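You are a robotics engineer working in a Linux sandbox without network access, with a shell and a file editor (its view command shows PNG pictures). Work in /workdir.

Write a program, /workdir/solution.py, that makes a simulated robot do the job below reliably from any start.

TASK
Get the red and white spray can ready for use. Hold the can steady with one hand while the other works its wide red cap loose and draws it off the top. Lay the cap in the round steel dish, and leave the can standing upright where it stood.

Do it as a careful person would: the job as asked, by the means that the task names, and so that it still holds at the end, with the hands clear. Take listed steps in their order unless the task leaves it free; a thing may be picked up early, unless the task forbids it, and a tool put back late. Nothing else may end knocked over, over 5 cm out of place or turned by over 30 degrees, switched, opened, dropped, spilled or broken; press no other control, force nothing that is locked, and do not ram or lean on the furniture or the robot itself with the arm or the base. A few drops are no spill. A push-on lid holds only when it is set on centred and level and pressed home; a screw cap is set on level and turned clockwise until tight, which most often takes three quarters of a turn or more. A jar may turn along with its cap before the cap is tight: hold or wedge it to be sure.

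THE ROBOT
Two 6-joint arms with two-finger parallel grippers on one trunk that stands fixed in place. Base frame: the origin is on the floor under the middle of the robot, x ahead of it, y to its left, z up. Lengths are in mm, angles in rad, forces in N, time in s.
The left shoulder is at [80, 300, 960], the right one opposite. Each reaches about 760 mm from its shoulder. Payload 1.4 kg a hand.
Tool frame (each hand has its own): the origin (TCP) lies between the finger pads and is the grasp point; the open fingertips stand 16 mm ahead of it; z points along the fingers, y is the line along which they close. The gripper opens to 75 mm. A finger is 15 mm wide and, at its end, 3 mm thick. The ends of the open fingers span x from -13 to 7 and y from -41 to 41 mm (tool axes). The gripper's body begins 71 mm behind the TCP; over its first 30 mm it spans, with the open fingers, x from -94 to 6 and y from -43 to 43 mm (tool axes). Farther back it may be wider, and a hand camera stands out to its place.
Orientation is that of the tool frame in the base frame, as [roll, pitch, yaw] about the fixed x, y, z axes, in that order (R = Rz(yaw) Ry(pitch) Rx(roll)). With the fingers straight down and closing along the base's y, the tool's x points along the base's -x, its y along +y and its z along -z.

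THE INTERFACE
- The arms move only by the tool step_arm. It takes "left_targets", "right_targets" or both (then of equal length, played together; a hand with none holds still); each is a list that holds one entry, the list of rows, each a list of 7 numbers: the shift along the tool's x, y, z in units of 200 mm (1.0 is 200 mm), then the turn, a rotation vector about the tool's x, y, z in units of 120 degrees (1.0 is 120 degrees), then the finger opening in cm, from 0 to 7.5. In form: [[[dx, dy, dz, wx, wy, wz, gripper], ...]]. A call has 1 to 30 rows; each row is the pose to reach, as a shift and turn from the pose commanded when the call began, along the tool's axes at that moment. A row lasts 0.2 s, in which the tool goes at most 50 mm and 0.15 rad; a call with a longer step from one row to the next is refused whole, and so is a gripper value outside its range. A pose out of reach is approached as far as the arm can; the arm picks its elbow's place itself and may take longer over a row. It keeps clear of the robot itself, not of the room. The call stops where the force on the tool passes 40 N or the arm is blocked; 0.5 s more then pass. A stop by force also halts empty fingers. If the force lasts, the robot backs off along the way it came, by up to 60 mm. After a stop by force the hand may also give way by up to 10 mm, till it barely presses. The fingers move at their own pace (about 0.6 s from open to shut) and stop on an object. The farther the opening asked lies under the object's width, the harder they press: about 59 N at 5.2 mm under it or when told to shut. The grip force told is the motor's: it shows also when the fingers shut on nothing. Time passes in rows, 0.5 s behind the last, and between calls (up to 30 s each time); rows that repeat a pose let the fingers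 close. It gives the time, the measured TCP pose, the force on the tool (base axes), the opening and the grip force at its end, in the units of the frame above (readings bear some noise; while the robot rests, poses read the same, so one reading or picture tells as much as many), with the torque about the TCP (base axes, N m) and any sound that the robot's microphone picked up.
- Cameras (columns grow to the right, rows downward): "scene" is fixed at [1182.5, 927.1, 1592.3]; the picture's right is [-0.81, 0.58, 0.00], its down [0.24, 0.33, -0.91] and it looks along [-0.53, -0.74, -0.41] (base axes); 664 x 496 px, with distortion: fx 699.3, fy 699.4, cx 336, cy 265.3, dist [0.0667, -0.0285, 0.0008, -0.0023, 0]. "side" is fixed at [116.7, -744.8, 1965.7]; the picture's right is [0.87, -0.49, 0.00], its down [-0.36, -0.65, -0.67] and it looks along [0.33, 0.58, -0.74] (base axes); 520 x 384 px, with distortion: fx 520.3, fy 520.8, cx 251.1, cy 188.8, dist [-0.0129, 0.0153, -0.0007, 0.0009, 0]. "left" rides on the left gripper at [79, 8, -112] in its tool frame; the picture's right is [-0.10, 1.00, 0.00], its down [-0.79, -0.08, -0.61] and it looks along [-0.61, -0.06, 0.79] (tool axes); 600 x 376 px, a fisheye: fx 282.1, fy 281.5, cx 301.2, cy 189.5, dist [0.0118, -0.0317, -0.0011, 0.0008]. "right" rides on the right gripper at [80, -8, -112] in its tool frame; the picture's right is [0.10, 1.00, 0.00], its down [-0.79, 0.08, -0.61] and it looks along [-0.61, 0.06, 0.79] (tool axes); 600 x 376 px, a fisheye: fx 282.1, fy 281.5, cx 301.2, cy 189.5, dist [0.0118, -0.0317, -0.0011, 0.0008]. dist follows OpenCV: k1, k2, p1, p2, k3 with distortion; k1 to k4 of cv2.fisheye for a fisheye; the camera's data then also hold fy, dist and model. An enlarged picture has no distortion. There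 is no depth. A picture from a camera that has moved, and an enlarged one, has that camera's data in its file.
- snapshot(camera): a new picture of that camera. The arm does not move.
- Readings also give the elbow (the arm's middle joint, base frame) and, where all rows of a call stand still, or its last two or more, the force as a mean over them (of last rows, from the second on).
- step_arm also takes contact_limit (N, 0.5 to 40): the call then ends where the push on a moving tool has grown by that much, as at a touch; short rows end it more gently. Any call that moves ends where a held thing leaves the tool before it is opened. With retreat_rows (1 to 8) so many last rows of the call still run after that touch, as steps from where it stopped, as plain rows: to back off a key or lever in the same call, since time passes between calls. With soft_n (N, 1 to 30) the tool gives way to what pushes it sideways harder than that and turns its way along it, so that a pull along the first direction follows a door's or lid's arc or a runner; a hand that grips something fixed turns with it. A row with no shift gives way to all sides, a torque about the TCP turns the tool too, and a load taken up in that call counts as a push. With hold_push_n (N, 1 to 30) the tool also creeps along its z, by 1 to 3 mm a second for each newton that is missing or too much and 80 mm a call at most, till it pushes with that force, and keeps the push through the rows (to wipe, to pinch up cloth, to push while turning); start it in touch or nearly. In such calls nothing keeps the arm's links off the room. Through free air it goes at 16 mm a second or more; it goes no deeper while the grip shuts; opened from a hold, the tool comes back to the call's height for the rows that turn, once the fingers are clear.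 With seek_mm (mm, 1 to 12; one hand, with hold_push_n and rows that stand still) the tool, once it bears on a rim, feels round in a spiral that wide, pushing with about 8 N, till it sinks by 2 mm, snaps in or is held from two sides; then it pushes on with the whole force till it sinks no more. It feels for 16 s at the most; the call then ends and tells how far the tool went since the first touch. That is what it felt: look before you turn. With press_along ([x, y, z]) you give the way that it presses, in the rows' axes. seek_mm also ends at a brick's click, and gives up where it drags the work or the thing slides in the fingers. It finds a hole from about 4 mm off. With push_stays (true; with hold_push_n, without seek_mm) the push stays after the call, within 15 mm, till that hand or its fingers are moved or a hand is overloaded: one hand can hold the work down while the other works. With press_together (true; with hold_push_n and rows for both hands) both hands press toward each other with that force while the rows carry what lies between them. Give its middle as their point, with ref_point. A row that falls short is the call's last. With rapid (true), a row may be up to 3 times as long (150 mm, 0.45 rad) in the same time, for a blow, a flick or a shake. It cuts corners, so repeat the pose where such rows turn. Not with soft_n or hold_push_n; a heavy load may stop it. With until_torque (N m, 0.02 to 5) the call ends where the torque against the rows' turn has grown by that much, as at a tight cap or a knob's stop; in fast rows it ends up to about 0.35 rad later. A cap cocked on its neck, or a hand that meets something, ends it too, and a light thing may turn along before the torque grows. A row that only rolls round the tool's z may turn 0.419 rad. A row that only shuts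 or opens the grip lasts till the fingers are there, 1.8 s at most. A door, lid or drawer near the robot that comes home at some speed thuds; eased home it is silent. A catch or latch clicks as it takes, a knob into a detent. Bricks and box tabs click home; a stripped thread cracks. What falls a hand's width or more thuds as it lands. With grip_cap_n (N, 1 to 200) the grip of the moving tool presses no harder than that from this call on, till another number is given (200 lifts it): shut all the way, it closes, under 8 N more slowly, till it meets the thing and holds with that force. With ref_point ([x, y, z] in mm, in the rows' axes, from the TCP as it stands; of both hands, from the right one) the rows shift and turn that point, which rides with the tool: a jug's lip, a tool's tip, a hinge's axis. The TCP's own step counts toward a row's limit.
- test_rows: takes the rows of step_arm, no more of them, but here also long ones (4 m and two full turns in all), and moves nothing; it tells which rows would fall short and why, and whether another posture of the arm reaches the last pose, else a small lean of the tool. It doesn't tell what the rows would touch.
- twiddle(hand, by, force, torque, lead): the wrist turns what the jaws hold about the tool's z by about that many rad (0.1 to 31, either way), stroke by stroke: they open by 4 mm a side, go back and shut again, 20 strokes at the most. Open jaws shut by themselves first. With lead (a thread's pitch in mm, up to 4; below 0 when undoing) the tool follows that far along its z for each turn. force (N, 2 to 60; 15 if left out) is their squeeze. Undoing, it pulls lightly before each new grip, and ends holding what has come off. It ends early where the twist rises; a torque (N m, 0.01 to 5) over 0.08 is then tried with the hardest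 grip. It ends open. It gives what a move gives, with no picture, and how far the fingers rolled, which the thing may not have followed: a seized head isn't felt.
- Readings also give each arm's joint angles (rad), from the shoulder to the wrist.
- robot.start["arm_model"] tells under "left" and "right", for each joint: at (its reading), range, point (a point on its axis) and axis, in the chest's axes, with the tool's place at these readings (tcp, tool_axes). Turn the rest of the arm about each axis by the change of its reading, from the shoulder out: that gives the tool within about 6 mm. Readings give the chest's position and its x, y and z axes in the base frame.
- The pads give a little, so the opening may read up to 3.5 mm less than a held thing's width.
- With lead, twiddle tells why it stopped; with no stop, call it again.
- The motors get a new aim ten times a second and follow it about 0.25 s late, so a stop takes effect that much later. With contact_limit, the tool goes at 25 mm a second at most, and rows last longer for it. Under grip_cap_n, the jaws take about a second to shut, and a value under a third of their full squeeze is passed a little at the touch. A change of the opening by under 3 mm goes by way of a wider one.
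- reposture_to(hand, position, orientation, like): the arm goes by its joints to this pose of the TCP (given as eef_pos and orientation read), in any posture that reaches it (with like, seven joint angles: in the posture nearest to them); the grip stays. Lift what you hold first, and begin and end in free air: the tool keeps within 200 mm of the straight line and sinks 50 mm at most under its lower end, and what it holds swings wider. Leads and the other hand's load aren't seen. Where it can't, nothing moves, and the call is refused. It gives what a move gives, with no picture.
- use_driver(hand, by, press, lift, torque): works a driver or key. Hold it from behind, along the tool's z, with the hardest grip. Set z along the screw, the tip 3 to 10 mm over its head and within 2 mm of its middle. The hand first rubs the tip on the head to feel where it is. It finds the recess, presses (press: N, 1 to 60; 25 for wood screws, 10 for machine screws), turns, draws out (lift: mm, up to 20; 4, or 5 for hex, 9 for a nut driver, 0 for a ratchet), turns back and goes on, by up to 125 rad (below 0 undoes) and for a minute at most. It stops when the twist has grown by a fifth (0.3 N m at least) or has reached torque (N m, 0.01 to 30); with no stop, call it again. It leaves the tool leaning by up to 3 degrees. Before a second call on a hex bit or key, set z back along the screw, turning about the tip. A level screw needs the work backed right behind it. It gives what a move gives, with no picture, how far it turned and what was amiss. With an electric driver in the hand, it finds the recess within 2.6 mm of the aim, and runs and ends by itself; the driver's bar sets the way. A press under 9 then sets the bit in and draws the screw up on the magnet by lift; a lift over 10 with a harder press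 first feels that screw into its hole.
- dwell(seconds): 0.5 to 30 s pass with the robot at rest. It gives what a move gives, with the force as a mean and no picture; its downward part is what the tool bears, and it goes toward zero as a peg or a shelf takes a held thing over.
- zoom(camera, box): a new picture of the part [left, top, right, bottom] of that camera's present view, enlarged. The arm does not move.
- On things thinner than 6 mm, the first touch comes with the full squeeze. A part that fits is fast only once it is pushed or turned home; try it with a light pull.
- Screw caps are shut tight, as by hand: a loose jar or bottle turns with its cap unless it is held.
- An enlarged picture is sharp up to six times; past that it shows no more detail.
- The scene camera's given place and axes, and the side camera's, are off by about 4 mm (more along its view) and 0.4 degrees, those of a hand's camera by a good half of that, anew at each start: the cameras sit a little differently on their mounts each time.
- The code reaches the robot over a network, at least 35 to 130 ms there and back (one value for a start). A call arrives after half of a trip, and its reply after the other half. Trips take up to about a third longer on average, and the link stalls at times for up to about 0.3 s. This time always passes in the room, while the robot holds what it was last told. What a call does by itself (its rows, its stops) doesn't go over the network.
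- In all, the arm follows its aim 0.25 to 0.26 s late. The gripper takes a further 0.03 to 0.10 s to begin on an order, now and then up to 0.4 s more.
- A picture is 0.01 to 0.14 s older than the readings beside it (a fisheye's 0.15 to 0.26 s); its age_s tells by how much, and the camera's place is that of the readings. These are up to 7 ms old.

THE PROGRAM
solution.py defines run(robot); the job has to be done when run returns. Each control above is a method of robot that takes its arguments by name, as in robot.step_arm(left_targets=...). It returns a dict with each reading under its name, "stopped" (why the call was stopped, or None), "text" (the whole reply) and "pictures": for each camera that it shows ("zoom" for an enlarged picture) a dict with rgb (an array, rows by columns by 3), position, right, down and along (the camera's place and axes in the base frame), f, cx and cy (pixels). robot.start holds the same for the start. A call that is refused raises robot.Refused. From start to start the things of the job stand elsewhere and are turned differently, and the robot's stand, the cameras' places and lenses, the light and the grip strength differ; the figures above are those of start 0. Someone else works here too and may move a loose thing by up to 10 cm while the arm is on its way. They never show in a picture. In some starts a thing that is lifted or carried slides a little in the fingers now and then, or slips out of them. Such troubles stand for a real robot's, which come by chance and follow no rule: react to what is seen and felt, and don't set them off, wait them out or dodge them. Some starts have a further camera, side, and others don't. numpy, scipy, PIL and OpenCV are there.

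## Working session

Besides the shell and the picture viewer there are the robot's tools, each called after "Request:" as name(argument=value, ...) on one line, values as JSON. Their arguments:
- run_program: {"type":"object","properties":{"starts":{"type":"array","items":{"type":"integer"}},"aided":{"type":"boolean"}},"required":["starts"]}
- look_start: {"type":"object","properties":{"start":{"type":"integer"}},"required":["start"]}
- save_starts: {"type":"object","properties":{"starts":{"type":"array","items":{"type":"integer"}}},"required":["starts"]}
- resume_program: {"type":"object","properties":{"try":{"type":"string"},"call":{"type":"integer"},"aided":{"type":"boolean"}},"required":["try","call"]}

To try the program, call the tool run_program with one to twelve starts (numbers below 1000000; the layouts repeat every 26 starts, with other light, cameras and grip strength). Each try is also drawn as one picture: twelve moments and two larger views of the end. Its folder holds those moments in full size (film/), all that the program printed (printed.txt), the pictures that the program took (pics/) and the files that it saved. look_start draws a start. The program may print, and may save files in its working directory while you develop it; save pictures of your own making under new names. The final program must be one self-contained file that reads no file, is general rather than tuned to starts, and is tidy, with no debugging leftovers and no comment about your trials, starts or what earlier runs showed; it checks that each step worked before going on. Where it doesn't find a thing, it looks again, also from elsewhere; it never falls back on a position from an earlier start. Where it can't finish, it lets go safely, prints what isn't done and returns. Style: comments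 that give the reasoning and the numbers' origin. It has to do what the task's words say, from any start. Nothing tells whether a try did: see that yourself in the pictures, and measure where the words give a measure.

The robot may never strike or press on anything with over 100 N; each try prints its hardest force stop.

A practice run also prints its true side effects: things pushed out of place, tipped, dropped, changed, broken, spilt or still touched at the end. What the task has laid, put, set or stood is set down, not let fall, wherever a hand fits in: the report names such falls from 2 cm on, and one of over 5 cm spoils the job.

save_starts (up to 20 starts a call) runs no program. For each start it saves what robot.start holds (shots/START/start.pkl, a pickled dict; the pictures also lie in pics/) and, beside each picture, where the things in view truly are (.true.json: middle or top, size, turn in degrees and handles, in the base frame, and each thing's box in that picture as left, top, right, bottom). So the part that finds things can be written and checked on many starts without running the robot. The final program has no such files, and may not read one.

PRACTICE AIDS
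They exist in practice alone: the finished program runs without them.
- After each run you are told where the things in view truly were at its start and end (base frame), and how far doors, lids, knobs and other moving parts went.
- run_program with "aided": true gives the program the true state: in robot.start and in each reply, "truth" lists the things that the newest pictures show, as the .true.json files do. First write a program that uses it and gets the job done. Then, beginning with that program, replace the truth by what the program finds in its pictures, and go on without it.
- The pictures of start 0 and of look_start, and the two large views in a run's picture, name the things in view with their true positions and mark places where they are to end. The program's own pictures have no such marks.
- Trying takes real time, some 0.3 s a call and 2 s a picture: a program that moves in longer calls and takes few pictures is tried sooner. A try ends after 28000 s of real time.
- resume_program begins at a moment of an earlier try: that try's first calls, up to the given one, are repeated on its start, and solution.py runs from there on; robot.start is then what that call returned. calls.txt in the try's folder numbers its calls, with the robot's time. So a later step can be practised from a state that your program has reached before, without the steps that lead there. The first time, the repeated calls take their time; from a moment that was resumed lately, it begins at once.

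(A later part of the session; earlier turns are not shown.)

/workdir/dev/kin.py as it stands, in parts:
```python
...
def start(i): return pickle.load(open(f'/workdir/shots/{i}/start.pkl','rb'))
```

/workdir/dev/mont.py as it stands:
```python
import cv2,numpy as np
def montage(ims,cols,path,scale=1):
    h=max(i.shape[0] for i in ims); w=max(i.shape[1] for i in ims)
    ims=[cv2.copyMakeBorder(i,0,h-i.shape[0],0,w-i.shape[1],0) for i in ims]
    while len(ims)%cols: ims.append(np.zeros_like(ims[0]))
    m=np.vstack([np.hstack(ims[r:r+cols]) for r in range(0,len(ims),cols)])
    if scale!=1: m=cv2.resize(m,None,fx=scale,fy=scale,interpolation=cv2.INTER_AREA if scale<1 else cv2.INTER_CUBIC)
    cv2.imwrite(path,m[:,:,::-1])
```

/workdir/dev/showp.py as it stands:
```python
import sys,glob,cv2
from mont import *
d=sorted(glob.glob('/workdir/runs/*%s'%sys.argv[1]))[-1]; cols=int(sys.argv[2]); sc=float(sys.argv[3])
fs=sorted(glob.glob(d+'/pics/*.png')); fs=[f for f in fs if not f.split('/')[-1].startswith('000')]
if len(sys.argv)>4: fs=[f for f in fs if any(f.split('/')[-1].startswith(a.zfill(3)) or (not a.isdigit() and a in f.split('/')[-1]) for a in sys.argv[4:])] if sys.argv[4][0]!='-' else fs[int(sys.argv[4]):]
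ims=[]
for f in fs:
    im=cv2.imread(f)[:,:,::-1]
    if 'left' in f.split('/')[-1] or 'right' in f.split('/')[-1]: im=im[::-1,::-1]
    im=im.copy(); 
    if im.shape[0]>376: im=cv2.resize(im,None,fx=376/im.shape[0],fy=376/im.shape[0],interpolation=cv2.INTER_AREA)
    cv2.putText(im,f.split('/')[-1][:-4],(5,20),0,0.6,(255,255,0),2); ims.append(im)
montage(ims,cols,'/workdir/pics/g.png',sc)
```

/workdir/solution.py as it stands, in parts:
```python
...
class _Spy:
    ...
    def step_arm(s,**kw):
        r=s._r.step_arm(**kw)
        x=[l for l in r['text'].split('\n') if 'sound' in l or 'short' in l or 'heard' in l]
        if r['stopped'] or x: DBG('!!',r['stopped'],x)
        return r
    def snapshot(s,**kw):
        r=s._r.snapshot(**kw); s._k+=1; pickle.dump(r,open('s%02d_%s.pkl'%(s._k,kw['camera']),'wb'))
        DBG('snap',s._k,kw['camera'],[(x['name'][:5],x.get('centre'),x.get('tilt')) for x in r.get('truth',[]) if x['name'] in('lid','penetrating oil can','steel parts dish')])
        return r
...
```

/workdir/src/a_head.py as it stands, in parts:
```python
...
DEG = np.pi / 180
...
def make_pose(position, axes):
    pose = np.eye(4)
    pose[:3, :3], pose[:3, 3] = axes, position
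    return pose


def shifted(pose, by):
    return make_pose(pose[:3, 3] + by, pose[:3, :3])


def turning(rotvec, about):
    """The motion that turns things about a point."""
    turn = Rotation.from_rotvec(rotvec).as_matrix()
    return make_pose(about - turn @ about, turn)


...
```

Request:
run_program(starts=[1,8,20,23], aided=true)

```text
start 1: the program ran to its end; ended at 196 s after 156 calls; force stops 0; side effects: none; picture: runs/014_start1/film.png
truly, at the start (base frame, mm): penetrating oil can middle [684.0, -67.0, 1021.0], turned 47.0 degrees; parts dish top [645.0, 185.0, 954.0], turned -130.0 degrees; steel parts dish middle [645.0, 185.0, 961.0], turned -130.0 degrees; lid middle [684.0, -67.0, 1093.0], turned 47.0 degrees; orange flat screwdriver middle [830.0, -252.0, 953.0], turned -86.0 degrees
truly, at the end (base frame, mm): penetrating oil can middle [696.0, -66.0, 1021.0], turned 49.0 degrees; parts dish top [645.0, 185.0, 954.0], turned -130.0 degrees; lid middle [638.0, 187.0, 977.0], turned 90.0 degrees; steel parts dish middle [645.0, 185.0, 961.0], turned -130.0 degrees; orange flat screwdriver middle [830.0, -252.0, 953.0], turned -86.0 degrees; broad plastic scraper middle [826.0, -52.0, 942.0], turned -87.0 degrees
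truly, parts that move: shaft handwheel turns from 0 (shut) to 360 (open) degrees: -0 at the start, -0 to -0 on the way, -0 at the end; hex cover bolt turns from 0 (shut) to 180 (open) degrees: 0 at the start, 0 to 0 on the way, 0 at the end

start 8: the program ran to its end; ended at 9 s after 8 calls; force stops 0; side effects: none; picture: runs/014_start8/film.png
truly, at the start (base frame, mm): penetrating oil can middle [607.0, -279.0, 1021.0], turned -166.0 degrees; parts dish top [662.0, 73.0, 954.0], turned -81.0 degrees; lid middle [607.0, -279.0, 1093.0], turned -166.0 degrees; steel parts dish middle [662.0, 73.0, 961.0], turned -81.0 degrees; orange flat screwdriver middle [830.0, -252.0, 953.0], turned -86.0 degrees
truly, at the end (base frame, mm): penetrating oil can middle [607.0, -279.0, 1021.0], turned -166.0 degrees; parts dish top [662.0, 73.0, 954.0], turned -81.0 degrees; lid middle [607.0, -279.0, 1093.0], turned -166.0 degrees; orange flat screwdriver middle [830.0, -252.0, 953.0], turned -86.0 degrees; steel parts dish middle [662.0, 73.0, 961.0], turned -81.0 degrees; black combination spanner middle [826.0, -484.0, 942.0], turned -84.0 degrees; broad plastic scraper middle [826.0, -52.0, 942.0], turned -87.0 degrees; hex cover bolt middle [896.0, -432.0, 1037.0], turned to 0.0 degrees (shut 0.0, open 180.0); shaft handwheel middle [950.0, -203.0, 1019.0], turned to -0.0 degrees (shut 0.0, open 360.0)
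truly, parts that move: hex cover bolt turns from 0 (shut) to 180 (open) degrees: 0 at the start, 0 to 0 on the way, 0 at the end; shaft handwheel turns from 0 (shut) to 360 (open) degrees: -0 at the start, -0 to -0 on the way, -0 at the end
Not done: the can is not where it was

start 20: the program ran to its end; ended at 100 s after 79 calls; force stops 0; side effects: spray lubricant was pushed out of place; spray lubricant is still touched; spray lubricant/cap is still touched; picture: runs/014_start20/film.png
truly, at the start (base frame, mm): penetrating oil can middle [649.0, -210.0, 1021.0], turned -148.0 degrees; parts dish top [744.0, -34.0, 954.0], turned -85.0 degrees; lid middle [649.0, -210.0, 1093.0], turned -148.0 degrees; steel parts dish middle [744.0, -34.0, 961.0], turned -85.0 degrees
truly, at the end (base frame, mm): penetrating oil can middle [628.0, -46.0, 1021.0], turned -118.0 degrees; parts dish top [744.0, -34.0, 954.0], turned -85.0 degrees; lid middle [594.0, 383.0, 1113.0], turned -60.0 degrees; steel parts dish middle [744.0, -34.0, 961.0], turned -85.0 degrees; broad plastic scraper middle [876.0, -52.0, 942.0], turned -87.0 degrees; orange flat screwdriver middle [880.0, -252.0, 953.0], turned -86.0 degrees; shaft handwheel middle [1000.0, -203.0, 1019.0], turned to -0.0 degrees (shut 0.0, open 360.0); microfibre cloth middle [1003.0, 197.0, 943.0], its own corners [[837.0, 366.0, 944.0], [835.0, 43.0, 943.0], [1158.0, 34.0, 944.0], [1160.0, 358.0, 943.0]], 100% lying open
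truly, parts that move: hex cover bolt turns from 0 (shut) to 180 (open) degrees: 0 at the start, 0 to 0 on the way, 0 at the end; shaft handwheel turns from 0 (shut) to 360 (open) degrees: -0 at the start, -0 to -0 on the way, -0 at the end; slotted cover screw turns from 0 (shut) to 360 (open) degrees: 0 at the start, 0 to 0 on the way, 0 at the end; gearbox cover slides from -1 (shut) to 1 (open) mm: 0 at the start, 0 to 0 on the way, 0 at the end; socket cap screw turns from 0 (shut) to 360 (open) degrees: 0 at the start, 0 to 0 on the way, 0 at the end
Not done: the dish was not found

start 23: the program ran to its end; ended at 148 s after 127 calls; force stops 0; side effects: none; picture: runs/014_start23/film.png
truly, at the start (base frame, mm): penetrating oil can middle [720.0, -77.0, 1021.0], turned -97.0 degrees; parts dish top [611.0, 95.0, 954.0], turned -133.0 degrees; steel parts dish middle [611.0, 95.0, 961.0], turned -133.0 degrees; lid middle [720.0, -77.0, 1093.0], turned -97.0 degrees
truly, at the end (base frame, mm): penetrating oil can middle [724.0, -75.0, 1021.0], turned -87.0 degrees; parts dish top [611.0, 95.0, 954.0], turned -133.0 degrees; lid middle [601.0, 95.0, 977.0], turned -65.0 degrees; steel parts dish middle [611.0, 95.0, 961.0], turned -133.0 degrees; orange flat screwdriver middle [830.0, -202.0, 953.0], turned -86.0 degrees; broad plastic scraper middle [826.0, -2.0, 942.0], turned -87.0 degrees; shaft handwheel middle [950.0, -153.0, 1019.0], turned to -0.0 degrees (shut 0.0, open 360.0)
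truly, parts that move: shaft handwheel turns from 0 (shut) to 360 (open) degrees: -0 at the start, -0 to -0 on the way, -0 at the end; hex cover bolt turns from 0 (shut) to 180 (open) degrees: 0 at the start, 0 to 0 on the way, 0 at the end; slotted cover screw turns from 0 (shut) to 360 (open) degrees: 0 at the start, 0 to 0 on the way, 0 at the end; gearbox cover slides from -1 (shut) to 1 (open) mm: 0 at the start, 0 to 0 on the way, 0 at the end
```

```bash
cd /workdir/runs && cat 014_start8/log.txt | cut -c1-170; echo; grep -v -E '^(move|down|pull|can|edge)' 014_start20/log.txt | cut -c1-170 | sed 's/\.00//g'
```

```text
snap 1 side ((penet (607.00 -279.00 1021.00) 0) (lid (607.00 -279.00 1093.00) 0) (steel (662.00 73.00 961.00) 0))
can 0.76 0.78 [606.2 -276.85 940. ] [0. 0. 1.] [608. -276. 940.]
move t4 r [385.7 -286.5 1123.1] [2.3 51.1 0. ] w75.0 F[0 -1 1] lead[0 1 0] -> [386.4 -286.2 1120. ] [2.4 52. -0. ]
snap 2 right ((penet (607.00 -279.00 1021.00) 0) (lid (607.00 -279.00 1093.00) 0) (steel (662.00 73.00 961.00) 0))
can 0.90 0.90 [604. -288.13 933.79] [-0.01 0.02 1. ] [606.2 -282.85 934. ]
sight t4 r [385.7 -286.5 1131.3] [3.9 51.6 2.1] w75.0 F[0 -1 1] lead[0 1 0] [602.23 -283.94 940. ] [-5.17 0. -6.4 ] [-1. 0.48 0.8 ]
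edge 0.99 (76.00 -0.03)
survey [602.01 -276.39 940. ] 526.01
snap 3 side ((penet (607.00 -279.00 1021.00) 0) (lid (607.00 -279.00 1093.00) 0) (steel (662.00 73.00 961.00) 0))
can 0.76 0.84 [606.37 -277.18 940. ] [0. 0. 1.] [608.01 -276.39 940. ]
dish ([659.51 73.5 940. ] 0.51)
snap 4 scene ((penet (607.00 -279.00 1021.00) 0) (lid (607.00 -279.00 1093.00) 0) (steel (662.00 73.00 961.00) 0))
can 0.99 0.99 [606.23 -276.85 940. ] [-0. 0. 1.] [596.01 -288.39 940. ]
dish ([667.01 76. 940. ] 0.67)
rough dish [662.78 76.46 940. ]
plan (328.47 [588.01 -68.39 940. ] 0.52)
move t9 r [511.7 -280.4 1050.2] [2.7 27. 0. ] w75.0 F[0 -1 2] lead[1 1 -5] -> [512.1 -280.3 1045. ] [2.5 27. 0. ]
snap 5 right ((penet (607.00 -279.00 1021.00) 0) (lid (607.00 -279.00 1093.00) 0) (steel (662.00 73.00 961.00) 0))
can 0.81 0.53 [676.03 -280.33 955.16] [-0.1 0.01 0.99] [674.01 -276.39 958. ]
sight t9 r [511.7 -280.4 1051.3] [3.1 32.9 0.8] w75.0 F[0 -1 2] lead[1 1 -5] [665.46 -279.67 940. ] [-6.18 -0. -6.91] [-2.49 6.36 -0.3 ]
TROUBLE the can is not where it was

snap 1 side ((penet (649 -210 1021) 0) (lid (649 -210 1093) 0) (steel (744 -34 961) 0))
snap 2 right ((penet (649 -210 1021) 0) (lid (649 -210 1093) 0) (steel (744 -34 961) 0))
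sight t4 r [433.1 -248.9 1124. ] [7.8 50.2 0.2] w75.0 F[-5 0 -6] lead[2 3 -1] [659.11 -209.2 940. ] [-0.31 0. -0.39] [-0.03 -0.89 0.02]
survey [659.77 -213.15 940. ] 591.77
snap 3 side ((penet (649 -210 1021) 0) (lid (649 -210 1093) 0) (steel (744 -34 961) 0))
dish ([750.27 -39. 940. ] 0.83)
snap 4 scene ((penet (649 -210 1021) 0) (lid (649 -210 1093) 0) (steel (744 -34 961) 0))
dish ([745.27 -41.5 940. ] 0.72)
rough dish [756.22 -37.08 940. ]
plan (578.50 [637.77 -37.15 940. ] 0.70)
snap 5 right ((penet (649 -210 1021) 0) (lid (649 -210 1093) 0) (steel (744 -34 961) 0))
sight t9 r [572.2 -224.7 1049.5] [7.9 27.4 -0. ] w75.0 F[0 0 2] lead[1 2 -6] [656.96 -210.14 940. ] [0.47 0. 0.03] [0.68 -0.44 0.65]
snap 6 right ((penet (649 -210 1021) 0) (lid (649 -210 1093) 0) (steel (744 -34 961) 0))
sight t10 r [627.6 -214.9 1040.2] [8.1 9.8 -0.4] w75.0 F[-1 0 2] lead[0 2 -7] [654.85 -209.55 940. ] [1.28 0.02 0.17] [0.71 -0.3 0.46]
snap 7 side ((penet (649 -210 1021) 0) (lid (649 -210 1093) 0) (steel (744 -34 961) 0))
dish ([750.35 -39. 940. ] 0.81)
snap 8 scene ((penet (649 -210 1021) 0) (lid (649 -210 1093) 0) (steel (744 -34 961) 0))
dish ([745.35 -41.5 940. ] 0.72)
rough dish [756.3 -37.08 940. ]
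plan (815.41 [632.85 -41.55 940. ] 0.70)
jaws t20 r [658. -208.1 1040.3] [8.4 9.9 -0.1] w64.2 F[-4 0 -1] lead[2 0 -4]
load t21 r [658.2 -208.3 1042.4] [8.5 10.6 -0.1] w64.2 F[-2 0 -4] lead[6 1 35]
jaws t40 r [635.8 -38.7 1041.9] [40.1 11.1 0.1] w75.0 F[1 0 0] lead[0 2 -15]
snap 9 right ((penet (626 -46 1021) 0) (lid (626 -46 1093) 0) (steel (744 -34 961) 0))
sight t44 r [430.1 -134.3 1133.8] [25.3 51.8 -0.1] w75.0 F[-4 -1 -3] lead[2 1 -2] [628.09 -49.7 940. ] [-2.11 0. -3.99] [0.45 1.01 0.67]
survey [628.09 -49.7 940. ] 584.09
snap 10 side ((penet (626 -46 1021) 0) (lid (626 -46 1093) 0) (steel (744 -34 961) 0))
dish ([750.09 -36.5 940. ] 0.82)
snap 11 scene ((penet (626 -46 1021) 0) (lid (626 -46 1093) 0) (steel (744 -34 961) 0))
dish ([745.09 -41.5 940. ] 0.70)
rough dish [747.51 -35.96 940. ]
plan (222.95 [628.09 -49.7 940. ] 0.52)
snap 12 right ((penet (626 -46 1021) 0) (lid (626 -46 1093) 0) (steel (744 -34 961) 0))
sight t49 r [549.7 -93.2 1042.1] [29.9 24.8 0.5] w75.0 F[-4 -1 1] lead[3 -1 -5] [633.19 -46.51 940. ] [3. -0. -1.48] [0.44 -1.33 0.65]
snap 13 right ((penet (626 -45 1021) 0) (lid (626 -45 1093) 0) (steel (744 -34 961) 0))
sight t51 r [608.5 -60. 1037.4] [30. 11. -0.3] w75.0 F[-2 -2 -1] lead[3 1 0] [631.05 -43.04 940. ] [3.57 0. -1.37] [0.48 -0.15 0.41]
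jaws t60 r [633.6 -40.2 976.6] [30. 10.2 0.3] w64.0 F[-1 0 2] lead[0 0 -8]
snap 14 left ((penet (626 -45 1021) 0) (steel (744 -34 961) 0) (lid (626 -45 1093) 0))
sight t62 l [543.7 65.9 1113.1] [-49.6 20.5 -0.2] w75.0 F[-1 0 0] lead[3 -1 0] [631.05 -43.04 940. ] [7.98 6.85 -4.33] [0.07 0.52 -0.19]
snap 15 left ((penet (626 -45 1021) 0) (lid (626 -45 1093) 0) (steel (744 -34 961) 0))
sight t64 l [613.2 -16.5 1099.8] [-50.6 4.4 1.4] w75.0 F[-6 3 -2] lead[4 -3 -2] [631.05 -43.04 940. ] [8.4 9.3 -4.42] [-0.01 -0.03 0.74]
jaws t70 l [629. -41. 1097.3] [-50.7 5. -0.1] w64.6 F[-3 1 -1] lead[2 -1 -7]
!! None (heard: pop)
snap 16 side ((penet (628 -46 1021) 0) (lid (627 -44 1146) 1) (steel (744 -34 961) 0))
dish ([750.55 -36.5 940. ] 0.82)
snap 17 scene ((penet (628 -46 1021) 0) (lid (627 -44 1146) 1) (steel (744 -34 961) 0))
dish ([745.55 -41.5 940. ] 0.68)
rough dish [747.97 -35.96 940. ]
snap 18 left ((penet (628 -46 1021) 0) (lid (568 44 1071) 33) (steel (744 -34 961) 0))
dish ([733.97 -34.96 960. ] 0.38)
snap 19 left ((penet (628 -46 1021) 0) (lid (567 44 1071) 33) (steel (744 -34 961) 0))
dish ([733.97 -37.46 960. ] 0.39)
snap 20 left ((penet (628 -46 1021) 0) (lid (593 173 1060) 35) (steel (744 -34 961) 0))
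dish ([735.55 137.96 960. ] 0.60)
snap 21 left ((penet (628 -46 1021) 0) (lid (602 166 1103) 32) (steel (744 -34 961) 0))
dish ([721.55 16.46 940. ] 0.44)
snap 22 left ((penet (628 -46 1021) 0) (lid (589 280 1080) 35) (steel (744 -34 961) 0))
dish ([730.55 275.46 960. ] 0.61)
snap 23 left ((penet (628 -46 1021) 0) (lid (592 275 1123) 32) (steel (744 -34 961) 0))
dish ([846.55 256.46 948. ] 0.34)
snap 24 left ((penet (628 -46 1021) 0) (lid (594 383 1113) 33) (steel (744 -34 961) 0))
dish ([768.05 525.46 960. ] 0.37)
TROUBLE the dish was not found
```

```bash
cd /workdir/dev && python3 showp.py 014_start20 4 0.7 -8
```

```text
(no output)
```

View /workdir/pics/g.png

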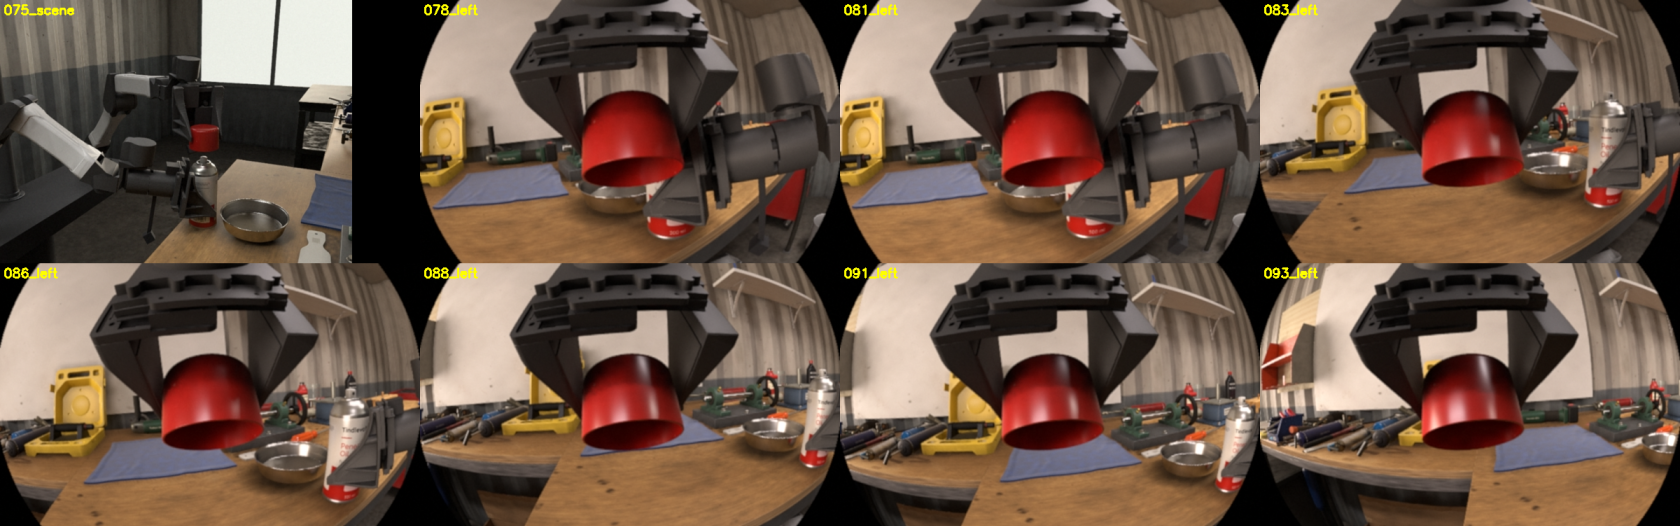

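```bash
cd /workdir/runs && cat > /workdir/dev/lg.sh <<'EOF'
#!/bin/bash
# lg.sh dir pattern
sed -E 's/\.00//g; s/\(penet ([^)]*\)) ([0-9]+)\)/C\1\2/; s/\(lid ([^)]*\)) ([0-9]+)\)/L\1\2/; s/ ?\(steel [^)]*\) [0-9]+\)//; s/ 940\. ?\]/]/g' /workdir/runs/$1/log.txt | grep -E "$2" | cut -c1-${3:-150}
EOF
chmod +x /workdir/dev/lg.sh; /workdir/dev/lg.sh 014_start1 '^(snap.*(right|left)|sight|plan|home|jaws|!!|in dish|laying|dish.*9[2-6][0-9]\. \] 0)' | grep -v '940. \] 0' ; /workdir/dev/lg.sh 014_start1 '^(load|move|down)' | sed -n '6,20p'
```

```text
snap 2 right (C(684 -67 1021)0 L(684 -67 1093)0)
sight t5 r [481.9 -137. 1116.3] [21.1 52.6 0.6] w75.0 F[-2 -1 -1] lead[0 2 -2] [685.48 -71.26] [5.36 0. 6.57] [-0.3 1.76 0.25]
plan (207.70 [592.3 -11.72] 0.52)
snap 5 right (C(684 -67 1021)0 L(684 -67 1093)0)
sight t10 r [599. -95. 1049.6] [21. 26.2 -0.2] w75.0 F[0 -1 1] lead[1 -2 -10] [685.68 -65.42] [8.62 0.01 8.1 ] [-0.92 1.16 -0.54]
snap 6 right (C(684 -67 1021)0 L(684 -67 1093)0)
sight t11 r [656.6 -76.3 1037.6] [20.4 11.6 -0.7] w75.0 F[1 1 2] lead[2 -2 -9] [685.35 -63.95] [9.45 0.01 8.24] [-0.8 2.19 -1.23]
plan (507.70 [593.35 -7.95] 0.52)
jaws t22 r [686.8 -63.6 1041.2] [20. 9.9 0.1] w65.0 F[-7 -2 0] lead[2 0 -5]
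jaws t38 r [592.9 -7. 1041.9] [30.3 11. 0. ] w75.0 F[-2 0 0] lead[0 1 4]
snap 9 right (C(590 -15 1021)0 L(590 -15 1093)0)
sight t42 r [398.7 -115. 1131.8] [30.7 51.9 1.9] w75.0 F[-3 -3 -5] lead[1 0 1] [583.08 -18.54] [4.77 0.07 2.93] [-1.44 3.35 -0.68]
plan (0 [584.73 -21.77] 0.52)
snap 12 right (C(590 -15 1021)0 L(590 -15 1093)0)
sight t47 r [505.8 -66.7 1046.1] [29.4 24.1 -0.5] w75.0 F[2 1 3] lead[2 0 -6] [589.5 -14.73] [10.56 0.11 5.42] [-0.58 0.76 -0.36]
snap 13 right (C(590 -15 1021)0 L(590 -15 1093)0)
sight t50 r [564.7 -29.7 1040.6] [29.9 11.2 -1. ] w75.0 F[-4 -2 -1] lead[2 4 2] [587.18 -9.59] [10.58 0.11 5.43] [-0.45 2.31 -1.17]
jaws t58 r [589.5 -7.9 977.6] [29.9 9.8 0.1] w65.0 F[-1 0 1] lead[1 -1 -7]
snap 14 left (C(589 -15 1021)0 L(589 -15 1093)0)
sight t61 l [493.5 104.4 1122.9] [-49.4 17.3 0.2] w75.0 F[-4 1 -2] lead[3 -3 2] [587.18 -9.59] [-1.32 2.59 -14. ] [-0.28 -3.1 0.87]
snap 15 left (C(589 -15 1021)0 L(589 -15 1093)0)
sight t63 l [566.5 11.5 1103.3] [-50.2 14.7 1. ] w75.0 F[-4 3 -2] lead[3 -5 0] [587.18 -9.59] [-4.89 -0.46 -13.26] [-0.27 -3.24 0.84]
jaws t70 l [588.2 -5.6 1100.6] [-49.5 14.7 0.5] w64.1 F[-2 2 0] lead[-1 -4 -6]
!! None (heard: pop)
snap 18 left (C(589 0 1022)3 L(577 187 1068)21)
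dish ([641.78 188.2 944. ] 0.62)
laying [639.81 188.58] -10.89 28 36
snap 19 left (C(589 -1 1022)3 L(639 185 983)12)
jaws t104 l [637.1 190.6 983.3] [-10.9 31.2 -0.3] w75.0 F[0 0 2] lead[-2 2 -13]
snap 20 left (C(589 -1 1022)3 L(638 187 977)0)
in dish 1 [-28. 0. 46.]
jaws t112 r [589.9 -2.9 973.2] [31.3 9.4 0.2] w75.0 F[2 1 -1] lead[1 -6 -3]
snap 21 right (C(586 -4 1021)0 L(638 187 977)0)
sight t116 r [394. -119.8 1131.5] [30. 51.6 1.5] w75.0 F[-3 -2 -6] lead[2 0 0] [577.48 -9.71] [7.61 0.12 2.07] [-1.4 3.14 -0.36]
snap 22 right (C(586 -4 1021)0 L(638 187 977)0)
sight t119 r [500.7 -56.6 1047.9] [29.1 26.1 -1.1] w75.0 F[-1 0 0] lead[0 2 -5] [581.2 -3.29] [9.39 0.12 2.84] [-0.93 2.62 -1.37]
snap 23 right (C(586 -4 1021)0 L(638 187 977)0)
sight t120 r [555.7 -17.9 1034.8] [29.6 7. -1.3] w75.0 F[-1 -2 1] lead[0 2 -6] [585.24 1.67] [15.44 0.05 3.65] [-0.83 -0.59 -2.04]
home [-100.11 65.62 -0. ] 9.60
jaws t127 r [587.6 4.5 1040.9] [30.5 10.2 0.4] w64.7 F[-4 -3 0] lead[1 2 -3]
jaws t149 r [690.2 -62.5 1033.5] [20.3 11.3 0.4] w75.0 F[-2 0 2] lead[1 -2 -16]
snap 26 right (C(686 -69 1021)0 L(638 187 977)0)
sight t153 r [477.7 -143.5 1135.3] [22.9 54.5 2.9] w75.0 F[-5 -2 -5] lead[2 0 -1] [668.3 -73.13] [11.65 0.13 -1.05] [-1.93 3.46 -1.1 ]
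snap 27 right (C(686 -69 1021)0 L(638 187 977)0)
sight t155 r [585.5 -106.1 1056.7] [20.5 25.8 -0.2] w75.0 F[1 1 1] lead[1 -2 -11] [676.4 -71.59] [9.92 0.13 -1.77] [-1.2 3.12 -0.59]
snap 28 right (C(686 -69 1021)0 L(638 187 977)0)
sight t159 r [649. -81.7 1037.6] [20.3 8.7 -0.7] w75.0 F[-5 -2 -1] lead[1 1 3] [677.01 -67.27] [11.8 0.12 -1.54] [-1.11 1.82 -1.16]
home [-8.34 -3.32 0. ] 0
jaws t167 r [679. -65.5 1041.3] [20.3 9.8 -0.2] w65.0 F[-7 -2 0] lead[2 0 -5]
jaws t182 r [690.7 -61.5 1035.1] [20.3 11.4 0.1] w75.0 F[0 0 1] lead[1 0 -11]
snap 31 right (C(696 -66 1021)0 L(638 187 977)0)
sight t186 r [477.6 -142.7 1134.6] [21.7 52. 1.3] w75.0 F[-9 -4 -8] lead[1 0 -3] [677.16 -72.12] [10.06 0.12 -3.52] [-1.6 3.4 -0.74]
snap 32 right (C(696 -66 1021)0 L(638 187 977)0)
sight t189 r [592.4 -101.9 1048.6] [20.3 26. -0.1] w75.0 F[0 0 1] lead[1 -1 -9] [684.76 -67.78] [11.68 0.12 -2.82] [-1.51 2.67 -0.95]
snap 33 right (C(696 -66 1021)0 L(638 187 977)0)
sight t192 r [656.7 -77.8 1038.9] [20.5 9.5 -0.5] w75.0 F[-5 -2 -1] lead[4 -1 -1] [686.47 -65.91] [11.71 0.12 -2.82] [-1.45 2.18 -1.35]
home [1.12 -1.96 0. ] 0
load t24 r [685.9 -63.9 1043.8] [20. 10.8 0.1] w65.0 F[-5 -2 -3] lead[5 1 39]
move t25 r [688.7 -63.8 1059.7] [19.9 9.9 0.1] w65.0 F[-4 -2 -4] lead[4 1 37] -> [688.2 -62.9 1058. ] [20.4 10. 0. ]
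move t28 r [597.4 -6.4 1058.6] [30.1 10. 0.3] w65.0 F[5 3 -3] lead[-1 2 46] -> [595.9 -6.5 1058. ] [30. 10. 0.]
down t29 r [595.5 -6.5 1053.5] [30.1 10.5 0.1] w65.0 F[5 2 -1] lead[1 2 43] 0.39
down t30 r [594.9 -6.7 1050.4] [30.2 10.8 0.2] w65.0 F[2 1 -3] lead[1 2 38] 1.03
down t32 r [592.9 -7.3 1043.9] [30.3 11.6 0.1] w65.0 F[3 2 -1] lead[2 2 36] 1.27
down t33 r [593.1 -7.8 1043.5] [30.3 11.7 0.1] w65.0 F[2 2 -2] lead[2 3 28] 2.22
down t34 r [592.8 -7. 1043. ] [30.3 11.5 0.1] w65.0 F[3 2 0] lead[1 1 20] 3.17
down t36 r [592.8 -6.9 1042.4] [30.3 11.2 -0. ] w65.0 F[0 -1 -2] lead[1 1 12] 4.09
down t37 r [592.9 -7. 1041.9] [30.2 11. -0. ] w65.0 F[1 0 1] lead[0 1 4] 5.03
move t40 r [546.9 -32.9 1040.5] [30.1 11.4 0. ] w75.0 F[4 3 0] lead[-1 -1 6] -> [545.4 -34.8 1041.9] [30.3 11. 0. ]
move t42 r [398.7 -115. 1124.7] [29.6 50.8 0.5] w75.0 F[-3 -3 -5] lead[1 0 1] -> [400.4 -113.6 1120. ] [28.7 52. 0. ]
move t47 r [505.8 -66.7 1052.4] [29.6 26.6 0. ] w75.0 F[2 1 3] lead[2 0 -6] -> [506.8 -66.8 1045. ] [30. 27. 0.]
move t50 r [564.7 -29.7 1040.6] [30. 9.7 -0.2] w75.0 F[-4 -2 -1] lead[2 4 2] -> [563.5 -29.7 1040. ] [30. 10. 0.]
move t52 r [566.1 -21.2 1040.3] [30.3 9.8 0.2] w75.0 F[-3 -2 -1] lead[1 3 -2] -> [565.5 -22.1 1040. ] [30. 10. 0.]
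```

```bash
cd /workdir/runs && /workdir/dev/lg.sh 014_start1 '^(pull|snap 1[5-9]|move t(7|8|9|10))' 200 | sed -E 's/ w6[0-9.]+//g'; /workdir/dev/lg.sh 014_start23 '^(snap|home|pull|in dish)' 60 | grep -v pull | tr '\n' ';'; python3 - <<'EOF'
import pickle
for k in ('s16_side','s17_scene','s18_left','s19_left'):
    r=pickle.load(open('/workdir/runs/014_start1/%s.pkl'%k,'rb')); print(k,r['time'],r['right_eef_pos'],r['right_orientation'],r['right_joint angles'],r['right_ft_force'])
EOF
```

```text
move t10 r [599. -95. 1053.2] [21. 26.9 -0.2] w75.0 F[0 -1 1] lead[1 -2 -10] -> [599.9 -99.1 1045. ] [20.4 27. 0. ]
snap 15 left (C(589 -15 1021)0 L(589 -15 1093)0)
pull 1.50 t72 l [587.8 -6.1 1100.9] [-44.7 14.9 0.8] F[5 -1 3] lead[-2 -4 6] t72 r [589.7 -7.8 977. ] [30.3 9.8 0.2] F[-2 -1 3] lead[-1 -2 -19]
pull 3 t73 l [592. -4.2 1101.2] [-53.1 14.9 -0.2] F[-14 4 -8] lead[-5 -5 18] t73 r [591.8 -8.6 976.7] [28.9 9.2 0.4] F[-3 0 4] lead[-5 -2 -30]
pull 4.50 t74 l [588. -5.6 1101.7] [-44.5 15.1 1.2] F[8 -3 0] lead[-2 -6 30] t74 r [590.2 -5.6 976.3] [30.9 9.1 0.2] F[-4 -3 5] lead[-5 -6 -42]
pull 6 t76 l [593.5 -1.6 1102.7] [-52.6 15.2 -0.1] F[-7 2 -9] lead[-7 -9 41] t76 r [593.6 -5.9 975.8] [29.5 8.3 0.3] F[-7 -3 4] lead[-10 -7 -54]
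pull 7.50 t77 l [589.5 -3.1 1102.7] [-44.1 15.6 1.5] F[-1 3 -6] lead[-4 -9 53] t77 r [592.6 -2.8 975.2] [31.6 8. 0.3] F[-4 -2 7] lead[-11 -11 -66]
pull 9 t78 l [595.1 2. 1103.8] [-52.1 15.5 -0.3] F[-4 2 -11] lead[-9 -13 64] t78 r [595.3 -2.1 974.8] [29.7 7.4 0.3] F[-5 -1 7] lead[-15 -12 -77]
pull 10.50 t79 l [591.3 -0.4 1104.3] [-43.9 16.5 2.2] F[7 0 -5] lead[-7 -13 76] t79 r [595.7 0.9 974.5] [31.5 7. 0.4] F[-5 -3 9] lead[-17 -16 -89]
pull 12 t81 l [598.3 5. 1104.7] [-51.3 16.2 -0.1] F[-7 3 -14] lead[-13 -17 87] t81 r [599.1 1.4 973.5] [29.6 6.5 0.1] F[-6 -1 10] lead[-22 -18 -101]
pull 13.50 t82 l [581.9 -12.2 1205.5] [-45.1 1.8 5.7] F[2 -1 2] lead[1 -1 -5] t82 r [600.8 2. 971.5] [30.4 6.6 0.5] F[-7 -4 10] lead[-25 -19 -111]
move t86 l [584.2 -9.3 1145. ] [-49.7 15.6 -0.4] F[-5 2 -4] lead[2 1 -1] -> [585.9 -8.1 1148. ] [-50. 15. 0.]
snap 16 side (C(595 -8 1022)3 L(583 -23 1137)2)
snap 17 scene (C(595 -8 1022)3 L(583 -23 1138)2)
move t90 l [587.3 187.6 1143.6] [-12.2 20.5 0.2] F[4 -1 2] lead[-3 3 3] -> [582.1 189.6 1148. ] [-11.9 20. 0. ]
move t91 l [576.3 191.2 1079.2] [-12. 39.3 0.2] F[-6 1 -3] lead[3 1 -1] -> [582.1 189.6 1075. ] [-11.9 40. 0. ]
snap 18 left (C(589 0 1022)3 L(577 187 1068)21)
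move t96 l [641.5 188. 1040.6] [-10.7 27.7 -0. ] F[1 0 2] lead[2 3 -6] -> [639.8 188.6 1040. ] [-10.9 28. 0. ]
move t97 l [640.6 188.5 1010.2] [-11. 28. -0.2] F[1 -1 1] lead[1 3 -4] -> [639.8 188.6 1012. ] [-10.9 28. 0. ]
snap 19 left (C(589 -1 1022)3 L(639 185 983)12)
move t106 l [630.7 192.4 1025.7] [-10.7 31.2 -0.2] w75.0 F[-6 0 -3] lead[0 0 12] -> [632. 190.1 1050. ] [-10.9 28. 0. ]
move t108 l [526. 211.5 1094.1] [-10.5 44.6 0.3] w75.0 F[1 0 -2] lead[-3 -1 8] -> [523.9 210.9 1090. ] [-10.9 45. 0. ]
snap 1 side (C(720 -77 1021)0 L(720 -77 1093)0);snap 2 right (C(720 -77 1021)0 L(720 -77 1093)0);snap 3 side (C(720 -77 1021)0 L(720 -77 1093)0);snap 4 scene (C(720 -77 1021)0 L(720 -77 1093)0);snap 5 right (C(720 -77 1021)0 L(720 -77 1093)0);snap 6 right (C(720 -77 1021)0 L(720 -77 1093)0);snap 7 side (C(720 -77 1021)0 L(720 -77 1093)0);snap 8 scene (C(720 -77 1021)0 L(720 -77 1093)0);snap 9 right (C(585 -57 1021)0 L(585 -57 1093)0);snap 10 side (C(585 -57 1021)0 L(585 -57 1093)0);snap 11 scene (C(585 -57 1021)0 L(585 -57 1093)0);snap 12 right (C(585 -57 1021)0 L(585 -57 1093)0);snap 13 right (C(585 -57 1021)0 L(585 -57 1093)0);snap 14 left (C(584 -55 1021)0 L(584 -55 1093)0);snap 15 left (C(584 -55 1021)0 L(584 -55 1093)0);snap 16 side (C(584 -56 1021)1 L(583 -57 1146)0);snap 17 scene (C(584 -55 1021)1 L(583 -57 1146)0);snap 18 left (C(586 -35 1027)20 L(546 111 1066)26);snap 19 left (C(586 -35 1027)20 L(605 93 985)16);snap 20 left (C(587 -35 1027)20 L(601 95 977)0);in dish 1 [-36. 4. 46.];snap 21 right (C(567 -57 1021)0 L(601 95 977)0);snap 22 right (C(567 -57 1021)0 L(601 95 977)0);snap 23 right (C(567 -57 1021)0 L(601 95 977)0);home [-155.82 18.71 0. ] 11.23;snap 24 side (C(567 -57 1021)0 L(601 95 977)0);snap 25 scene (C(567 -57 1021)0 L(601 95 977)0);snap 26 right (C(724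 -75 1021)0 L(601 95 977)0);snap 27 right (C(724 -75 1021)0 L(601 95 977)0);snap 28 right (C(724 -75 1021)0 L(601 95 977)0);home [-4.63 1.26 0. ] 0;Traceback (most recent call last):
  File "<stdin>", line 3, in <module>
KeyError: 'time'
```

```bash
cd /workdir/runs && python3 - <<'EOF'
import pickle
for k in ('s17_scene','s18_left'):
    r=pickle.load(open('/workdir/runs/014_start23/%s.pkl'%k,'rb')); print(k,list(r.keys()), r['text'][:300])
EOF
/workdir/dev/lg.sh 014_start23 '^(pull|snap 1[5-9]|move t(7|8|9)[0-9]|jaws|!!)' 170 | sed -E 's/ w6[0-9.]+//g' | tail -22; cd ../dev;  python3 showp.py 014_start23 3 1 -13 ; ls ../runs/014_start23/pics | grep png | tr '\n' ' '
```

```text
s17_scene ['stopped', 'text', 'taken', 'truth', 'pictures'] taken
s18_left ['stopped', 'text', 'taken', 'truth', 'pictures'] taken
jaws t69 l [583. -49.1 1098.4] [-39.5 14.7 0.4] F[-2 0 1] lead[2 -1 -5]
pull 1.50 t70 l [581.8 -51.1 1099.2] [-35.4 14.9 0.7] F[-4 3 -3] lead[3 1 7] t70 r [584.5 -49.3 976.2] [40.6 9.5 0.2] F[0 0 3] lead[-2 -1 -18]
!! None (heard: pop)
pull 3 t71 l [582.3 -51.1 1115.8] [-45.7 12.4 0.4] F[-4 2 -2] lead[3 1 4] t71 r [584.9 -48.9 976.1] [40.6 9.2 0. ] F[-1 -1 4] lead[-4 -2 -29]
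move t74 l [581.8 -51.2 1151.6] [-40.4 14.7 -0.3] F[1 0 1] lead[0 -2 -6] -> [581.2 -51.4 1148. ] [-40. 15. -0.]
snap 16 side (C(584 -56 1021)1 L(583 -57 1146)0)
snap 17 scene (C(584 -55 1021)1 L(583 -57 1146)0)
move t78 l [554.8 108.3 1146.3] [-21.3 19.2 -0.7] F[3 -1 3] lead[-3 3 -5] -> [552.3 113.4 1148. ] [-20.8 20. 0. ]
move t79 l [546.1 116. 1071.4] [-20.1 41.2 0.7] F[-5 2 -4] lead[4 1 -1] -> [552.3 113.4 1075. ] [-20.8 40. 0. ]
snap 18 left (C(586 -35 1027)20 L(546 111 1066)26)
move t84 l [607.9 96.8 1036.4] [-20.3 28.4 0.2] F[0 0 0] lead[1 0 -3] -> [607.5 96.4 1040. ] [-20.4 28. 0. ]
move t85 l [608.2 96.3 1014.3] [-20.2 27.8 0.2] F[-3 1 0] lead[1 0 -5] -> [607.5 96.4 1012. ] [-20.4 28. 0. ]
snap 19 left (C(586 -35 1027)20 L(605 93 985)16)
jaws t91 l [603.9 97.8 987.2] [-20.3 30.9 0.1] w75.0 F[-1 1 2] lead[-2 1 -14]
move t93 l [598.3 100.1 1026.3] [-20.3 30.7 -0.1] w75.0 F[2 0 -2] lead[0 0 10] -> [600. 99.2 1050. ] [-20.4 28. 0. ]
move t95 l [498.2 137. 1091.8] [-20.3 44.9 -0. ] w75.0 F[-3 1 -3] lead[-2 1 8] -> [496.9 137.5 1090. ] [-20.4 45. -0. ]
move t97 l [380.5 299.5 1097.2] [0.1 54. -0.1] w75.0 F[2 0 2] lead[-5 2 1] -> [377.4 301.1 1090. ] [0. 55. 0.]
jaws t99 r [583.4 -43.3 980.5] [41.6 8.5 -0. ] w75.0 F[-2 0 1] lead[1 -6 -11]
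jaws t115 r [569.7 -53.4 1039.4] [29.9 10.4 0.2] F[-1 -2 0] lead[2 2 -3]
jaws t134 r [728.3 -73. 1041.1] [18.7 10.8 0.2] w75.0 F[2 0 0] lead[2 -4 -26]
!! None (right hand out of reach, approached as far as the arm can: row 7 (row 7: the arm can't take that pose from this posture; short by 26.0 mm and 0.087 rad))
!! None (right hand out of reach, approached as far as the arm can: row 7 (row 7: the arm can't take that pose from this posture; short by 4.0 mm and 0.017 rad))
000_left.png 000_right.png 000_scene.png 000_side.png 001_side.png 004_right.png 005_side.png 007_scene.png 009_right.png 015_right.png 016_side.png 017_scene.png 044_right.png 045_side.png 046_scene.png 048_right.png 052_right.png 062_left.png 066_left.png 078_side.png 079_scene.png 082_left.png 093_left.png 098_left.png 104_right.png 107_right.png 109_right.png 110_side.png 111_scene.png 139_right.png 141_right.png 147_right.png 
```

```bash
cd /workdir/dev;  python3 showp.py 014_start23 2 1.3 66 79 82 93; cat ../runs/014_start23/calls.txt | sed -n '58,72p' | tr '\n' ';'
```

```text
58 66.1 s step_arm;59 67.4 s step_arm;60 69.0 s step_arm;61 70.1 s step_arm;62 71.3 s step_arm;63 72.3 s step_arm;64 73.6 s step_arm;65 74.5 s step_arm;66 74.6 s snapshot;67 75.1 s snapshot;68 77.8 s step_arm;69 79.3 s step_arm;70 79.4 s snapshot;71 82.5 s step_arm;72 83.5 s step_arm;
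```

View /workdir/pics/g.png

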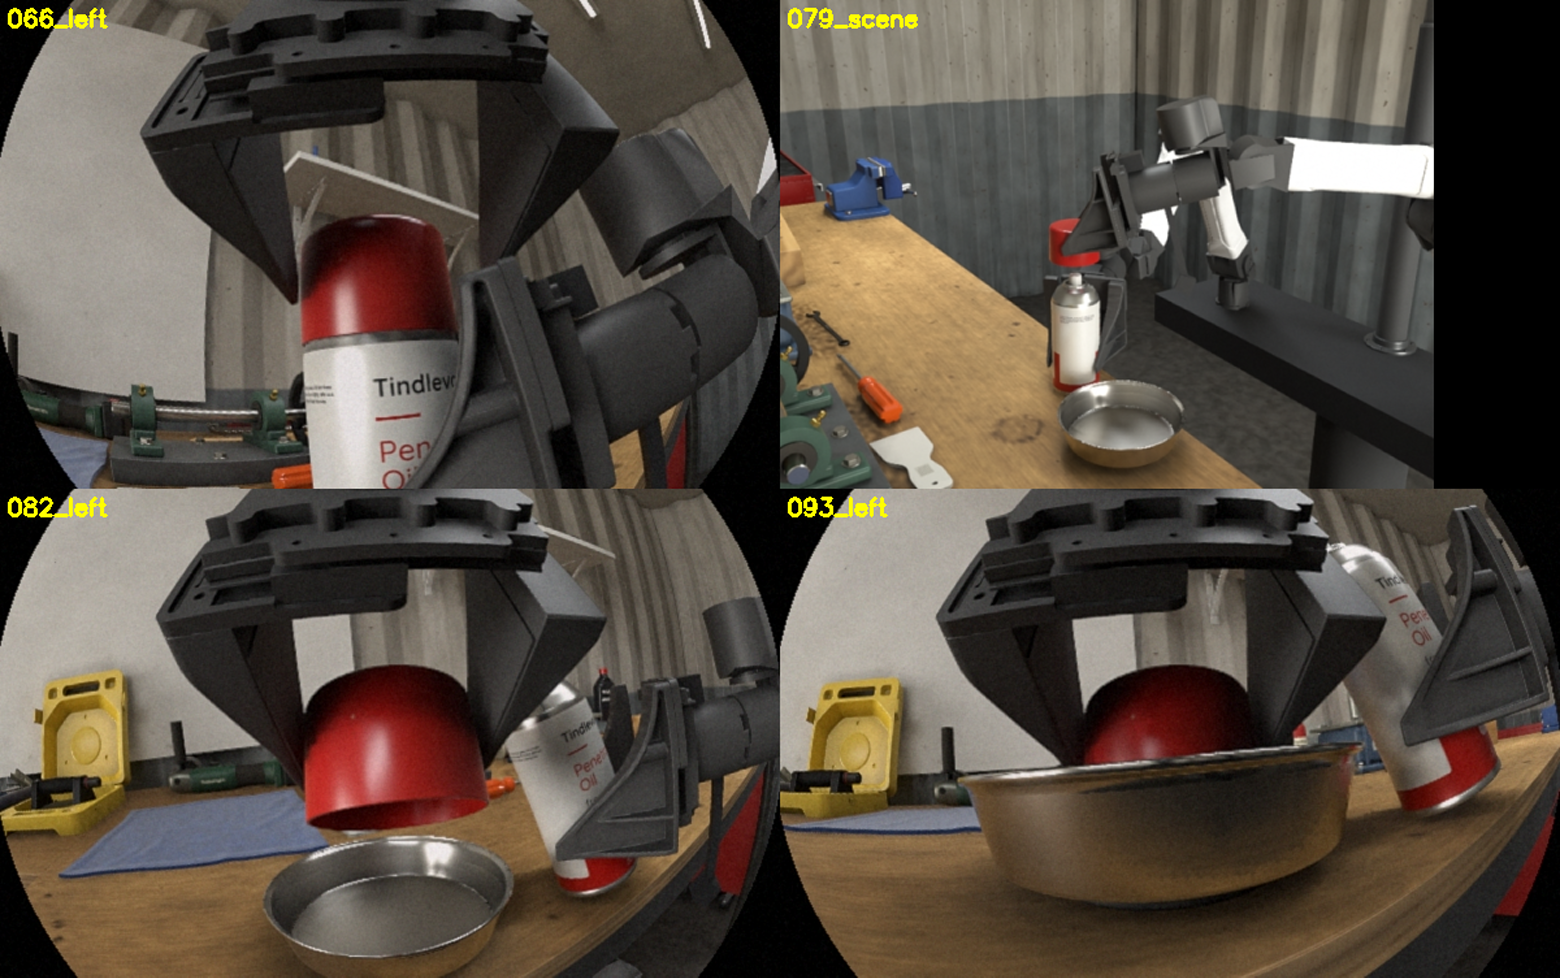

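```bash
cd /workdir/src && cat > x_dip.py <<'EOF'
def run(robot):
    robot.start=dict(robot.start); 
    import pickle
    st=pickle.load(open('/workdir/shots/23/start.pkl','rb')) if False else None
    r=robot.step_arm(left_targets=[[[0,0,0,0,0,0,0]]])
    def pose(r): return make_pose(r['left_eef_pos'],Rotation.from_euler('xyz',r['left_orientation']).as_matrix())
    P=pose(r); print(r['left_eef_pos'])
    T=shifted(turning(np.array([0,0,19*DEG]),P[:3,3])@P@turning(np.array([0,5*DEG,0]),np.zeros(3)),np.array([-29,164,-3.]))
    ch=np.linalg.inv(P)@T; sh=ch[:3,3]; rv=Rotation.from_matrix(ch[:3,:3]).as_rotvec()
    for k in range(8):
        r=robot.step_arm(left_targets=[[[*(sh/200/16),*(rv/120/DEG/16),0]]])
        s=robot.snapshot(camera='side')
        print(np.round(r['left_eef_pos'],0),np.round(r['left_ft_force']),np.round(r['right_eef_pos']),[(x['name'][:3],x.get('centre'),x.get('tilt')) for x in s['truth'] if x['name'] in('lid','penetrating oil can')])
EOF
cat a_head.py x_dip.py > ../solution.py
```

```text
(no output)
```

Request:
resume_program(try="014_start23", call=67, aided=true)

```text
start 23: the program ran to its end; ended at 82 s after 17 calls; force stops 0; side effects: spray lubricant is still touched; spray lubricant/cap is still touched; picture: runs/015_start23/film.png
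truly, at the start (base frame, mm): penetrating oil can middle [720.0, -77.0, 1021.0], turned -97.0 degrees; parts dish top [611.0, 95.0, 954.0], turned -133.0 degrees; steel parts dish middle [611.0, 95.0, 961.0], turned -133.0 degrees; lid middle [720.0, -77.0, 1093.0], turned -97.0 degrees
truly, at the end (base frame, mm): penetrating oil can middle [584.0, -55.0, 1021.0], turned -85.0 degrees; parts dish top [611.0, 95.0, 954.0], turned -133.0 degrees; lid middle [561.0, 16.0, 1134.0], turned -77.0 degrees; steel parts dish middle [611.0, 95.0, 961.0], turned -133.0 degrees; broad plastic scraper middle [826.0, -2.0, 942.0], turned -87.0 degrees; orange flat screwdriver middle [830.0, -202.0, 953.0], turned -86.0 degrees; shaft handwheel middle [950.0, -153.0, 1019.0], turned to -0.0 degrees (shut 0.0, open 360.0)
truly, parts that move: shaft handwheel turns from 0 (shut) to 360 (open) degrees: -0 at the start, -0 to -0 on the way, -0 at the end; hex cover bolt turns from 0 (shut) to 180 (open) degrees: 0 at the start, 0 to 0 on the way, 0 at the end; gearbox cover slides from -1 (shut) to 1 (open) mm: 0 at the start, 0 to 0 on the way, 0 at the end
[581.5, -53.1, 1149.0]
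[ 582.  -48. 1135.] [ 7. -5.  2.] [583. -50. 988.] [('pen', [584.0, -55.0, 1021.0], 1), ('lid', [582.0, -54.0, 1131.0], 2)]
[ 578.  -39. 1134.] [ 7. -5.  4.] [583. -50. 988.] [('pen', [584.0, -55.0, 1021.0], 1), ('lid', [578.0, -46.0, 1130.0], 2)]
[ 576.  -27. 1133.] [ 8. -5.  4.] [583. -50. 988.] [('pen', [584.0, -55.0, 1021.0], 1), ('lid', [576.0, -34.0, 1129.0], 3)]
[ 573.  -18. 1134.] [ 8. -5.  5.] [583. -50. 988.] [('pen', [584.0, -55.0, 1021.0], 1), ('lid', [573.0, -24.0, 1130.0], 3)]
[ 569.   -8. 1134.] [ 8. -5.  4.] [583. -50. 988.] [('pen', [584.0, -55.0, 1021.0], 1), ('lid', [568.0, -14.0, 1131.0], 3)]
[ 566.    2. 1134.] [-0.  0. -1.] [583. -50. 988.] [('pen', [584.0, -55.0, 1021.0], 1), ('lid', [566.0, -3.0, 1131.0], 3)]
[ 565.   12. 1138.] [ 3. -3.  1.] [583. -50. 988.] [('pen', [584.0, -55.0, 1021.0], 1), ('lid', [565.0, 7.0, 1135.0], 3)]
[ 560.   22. 1137.] [ 5. -3.  2.] [583. -50. 988.] [('pen', [584.0, -55.0, 1021.0], 1), ('lid', [561.0, 16.0, 1134.0], 4)]
```

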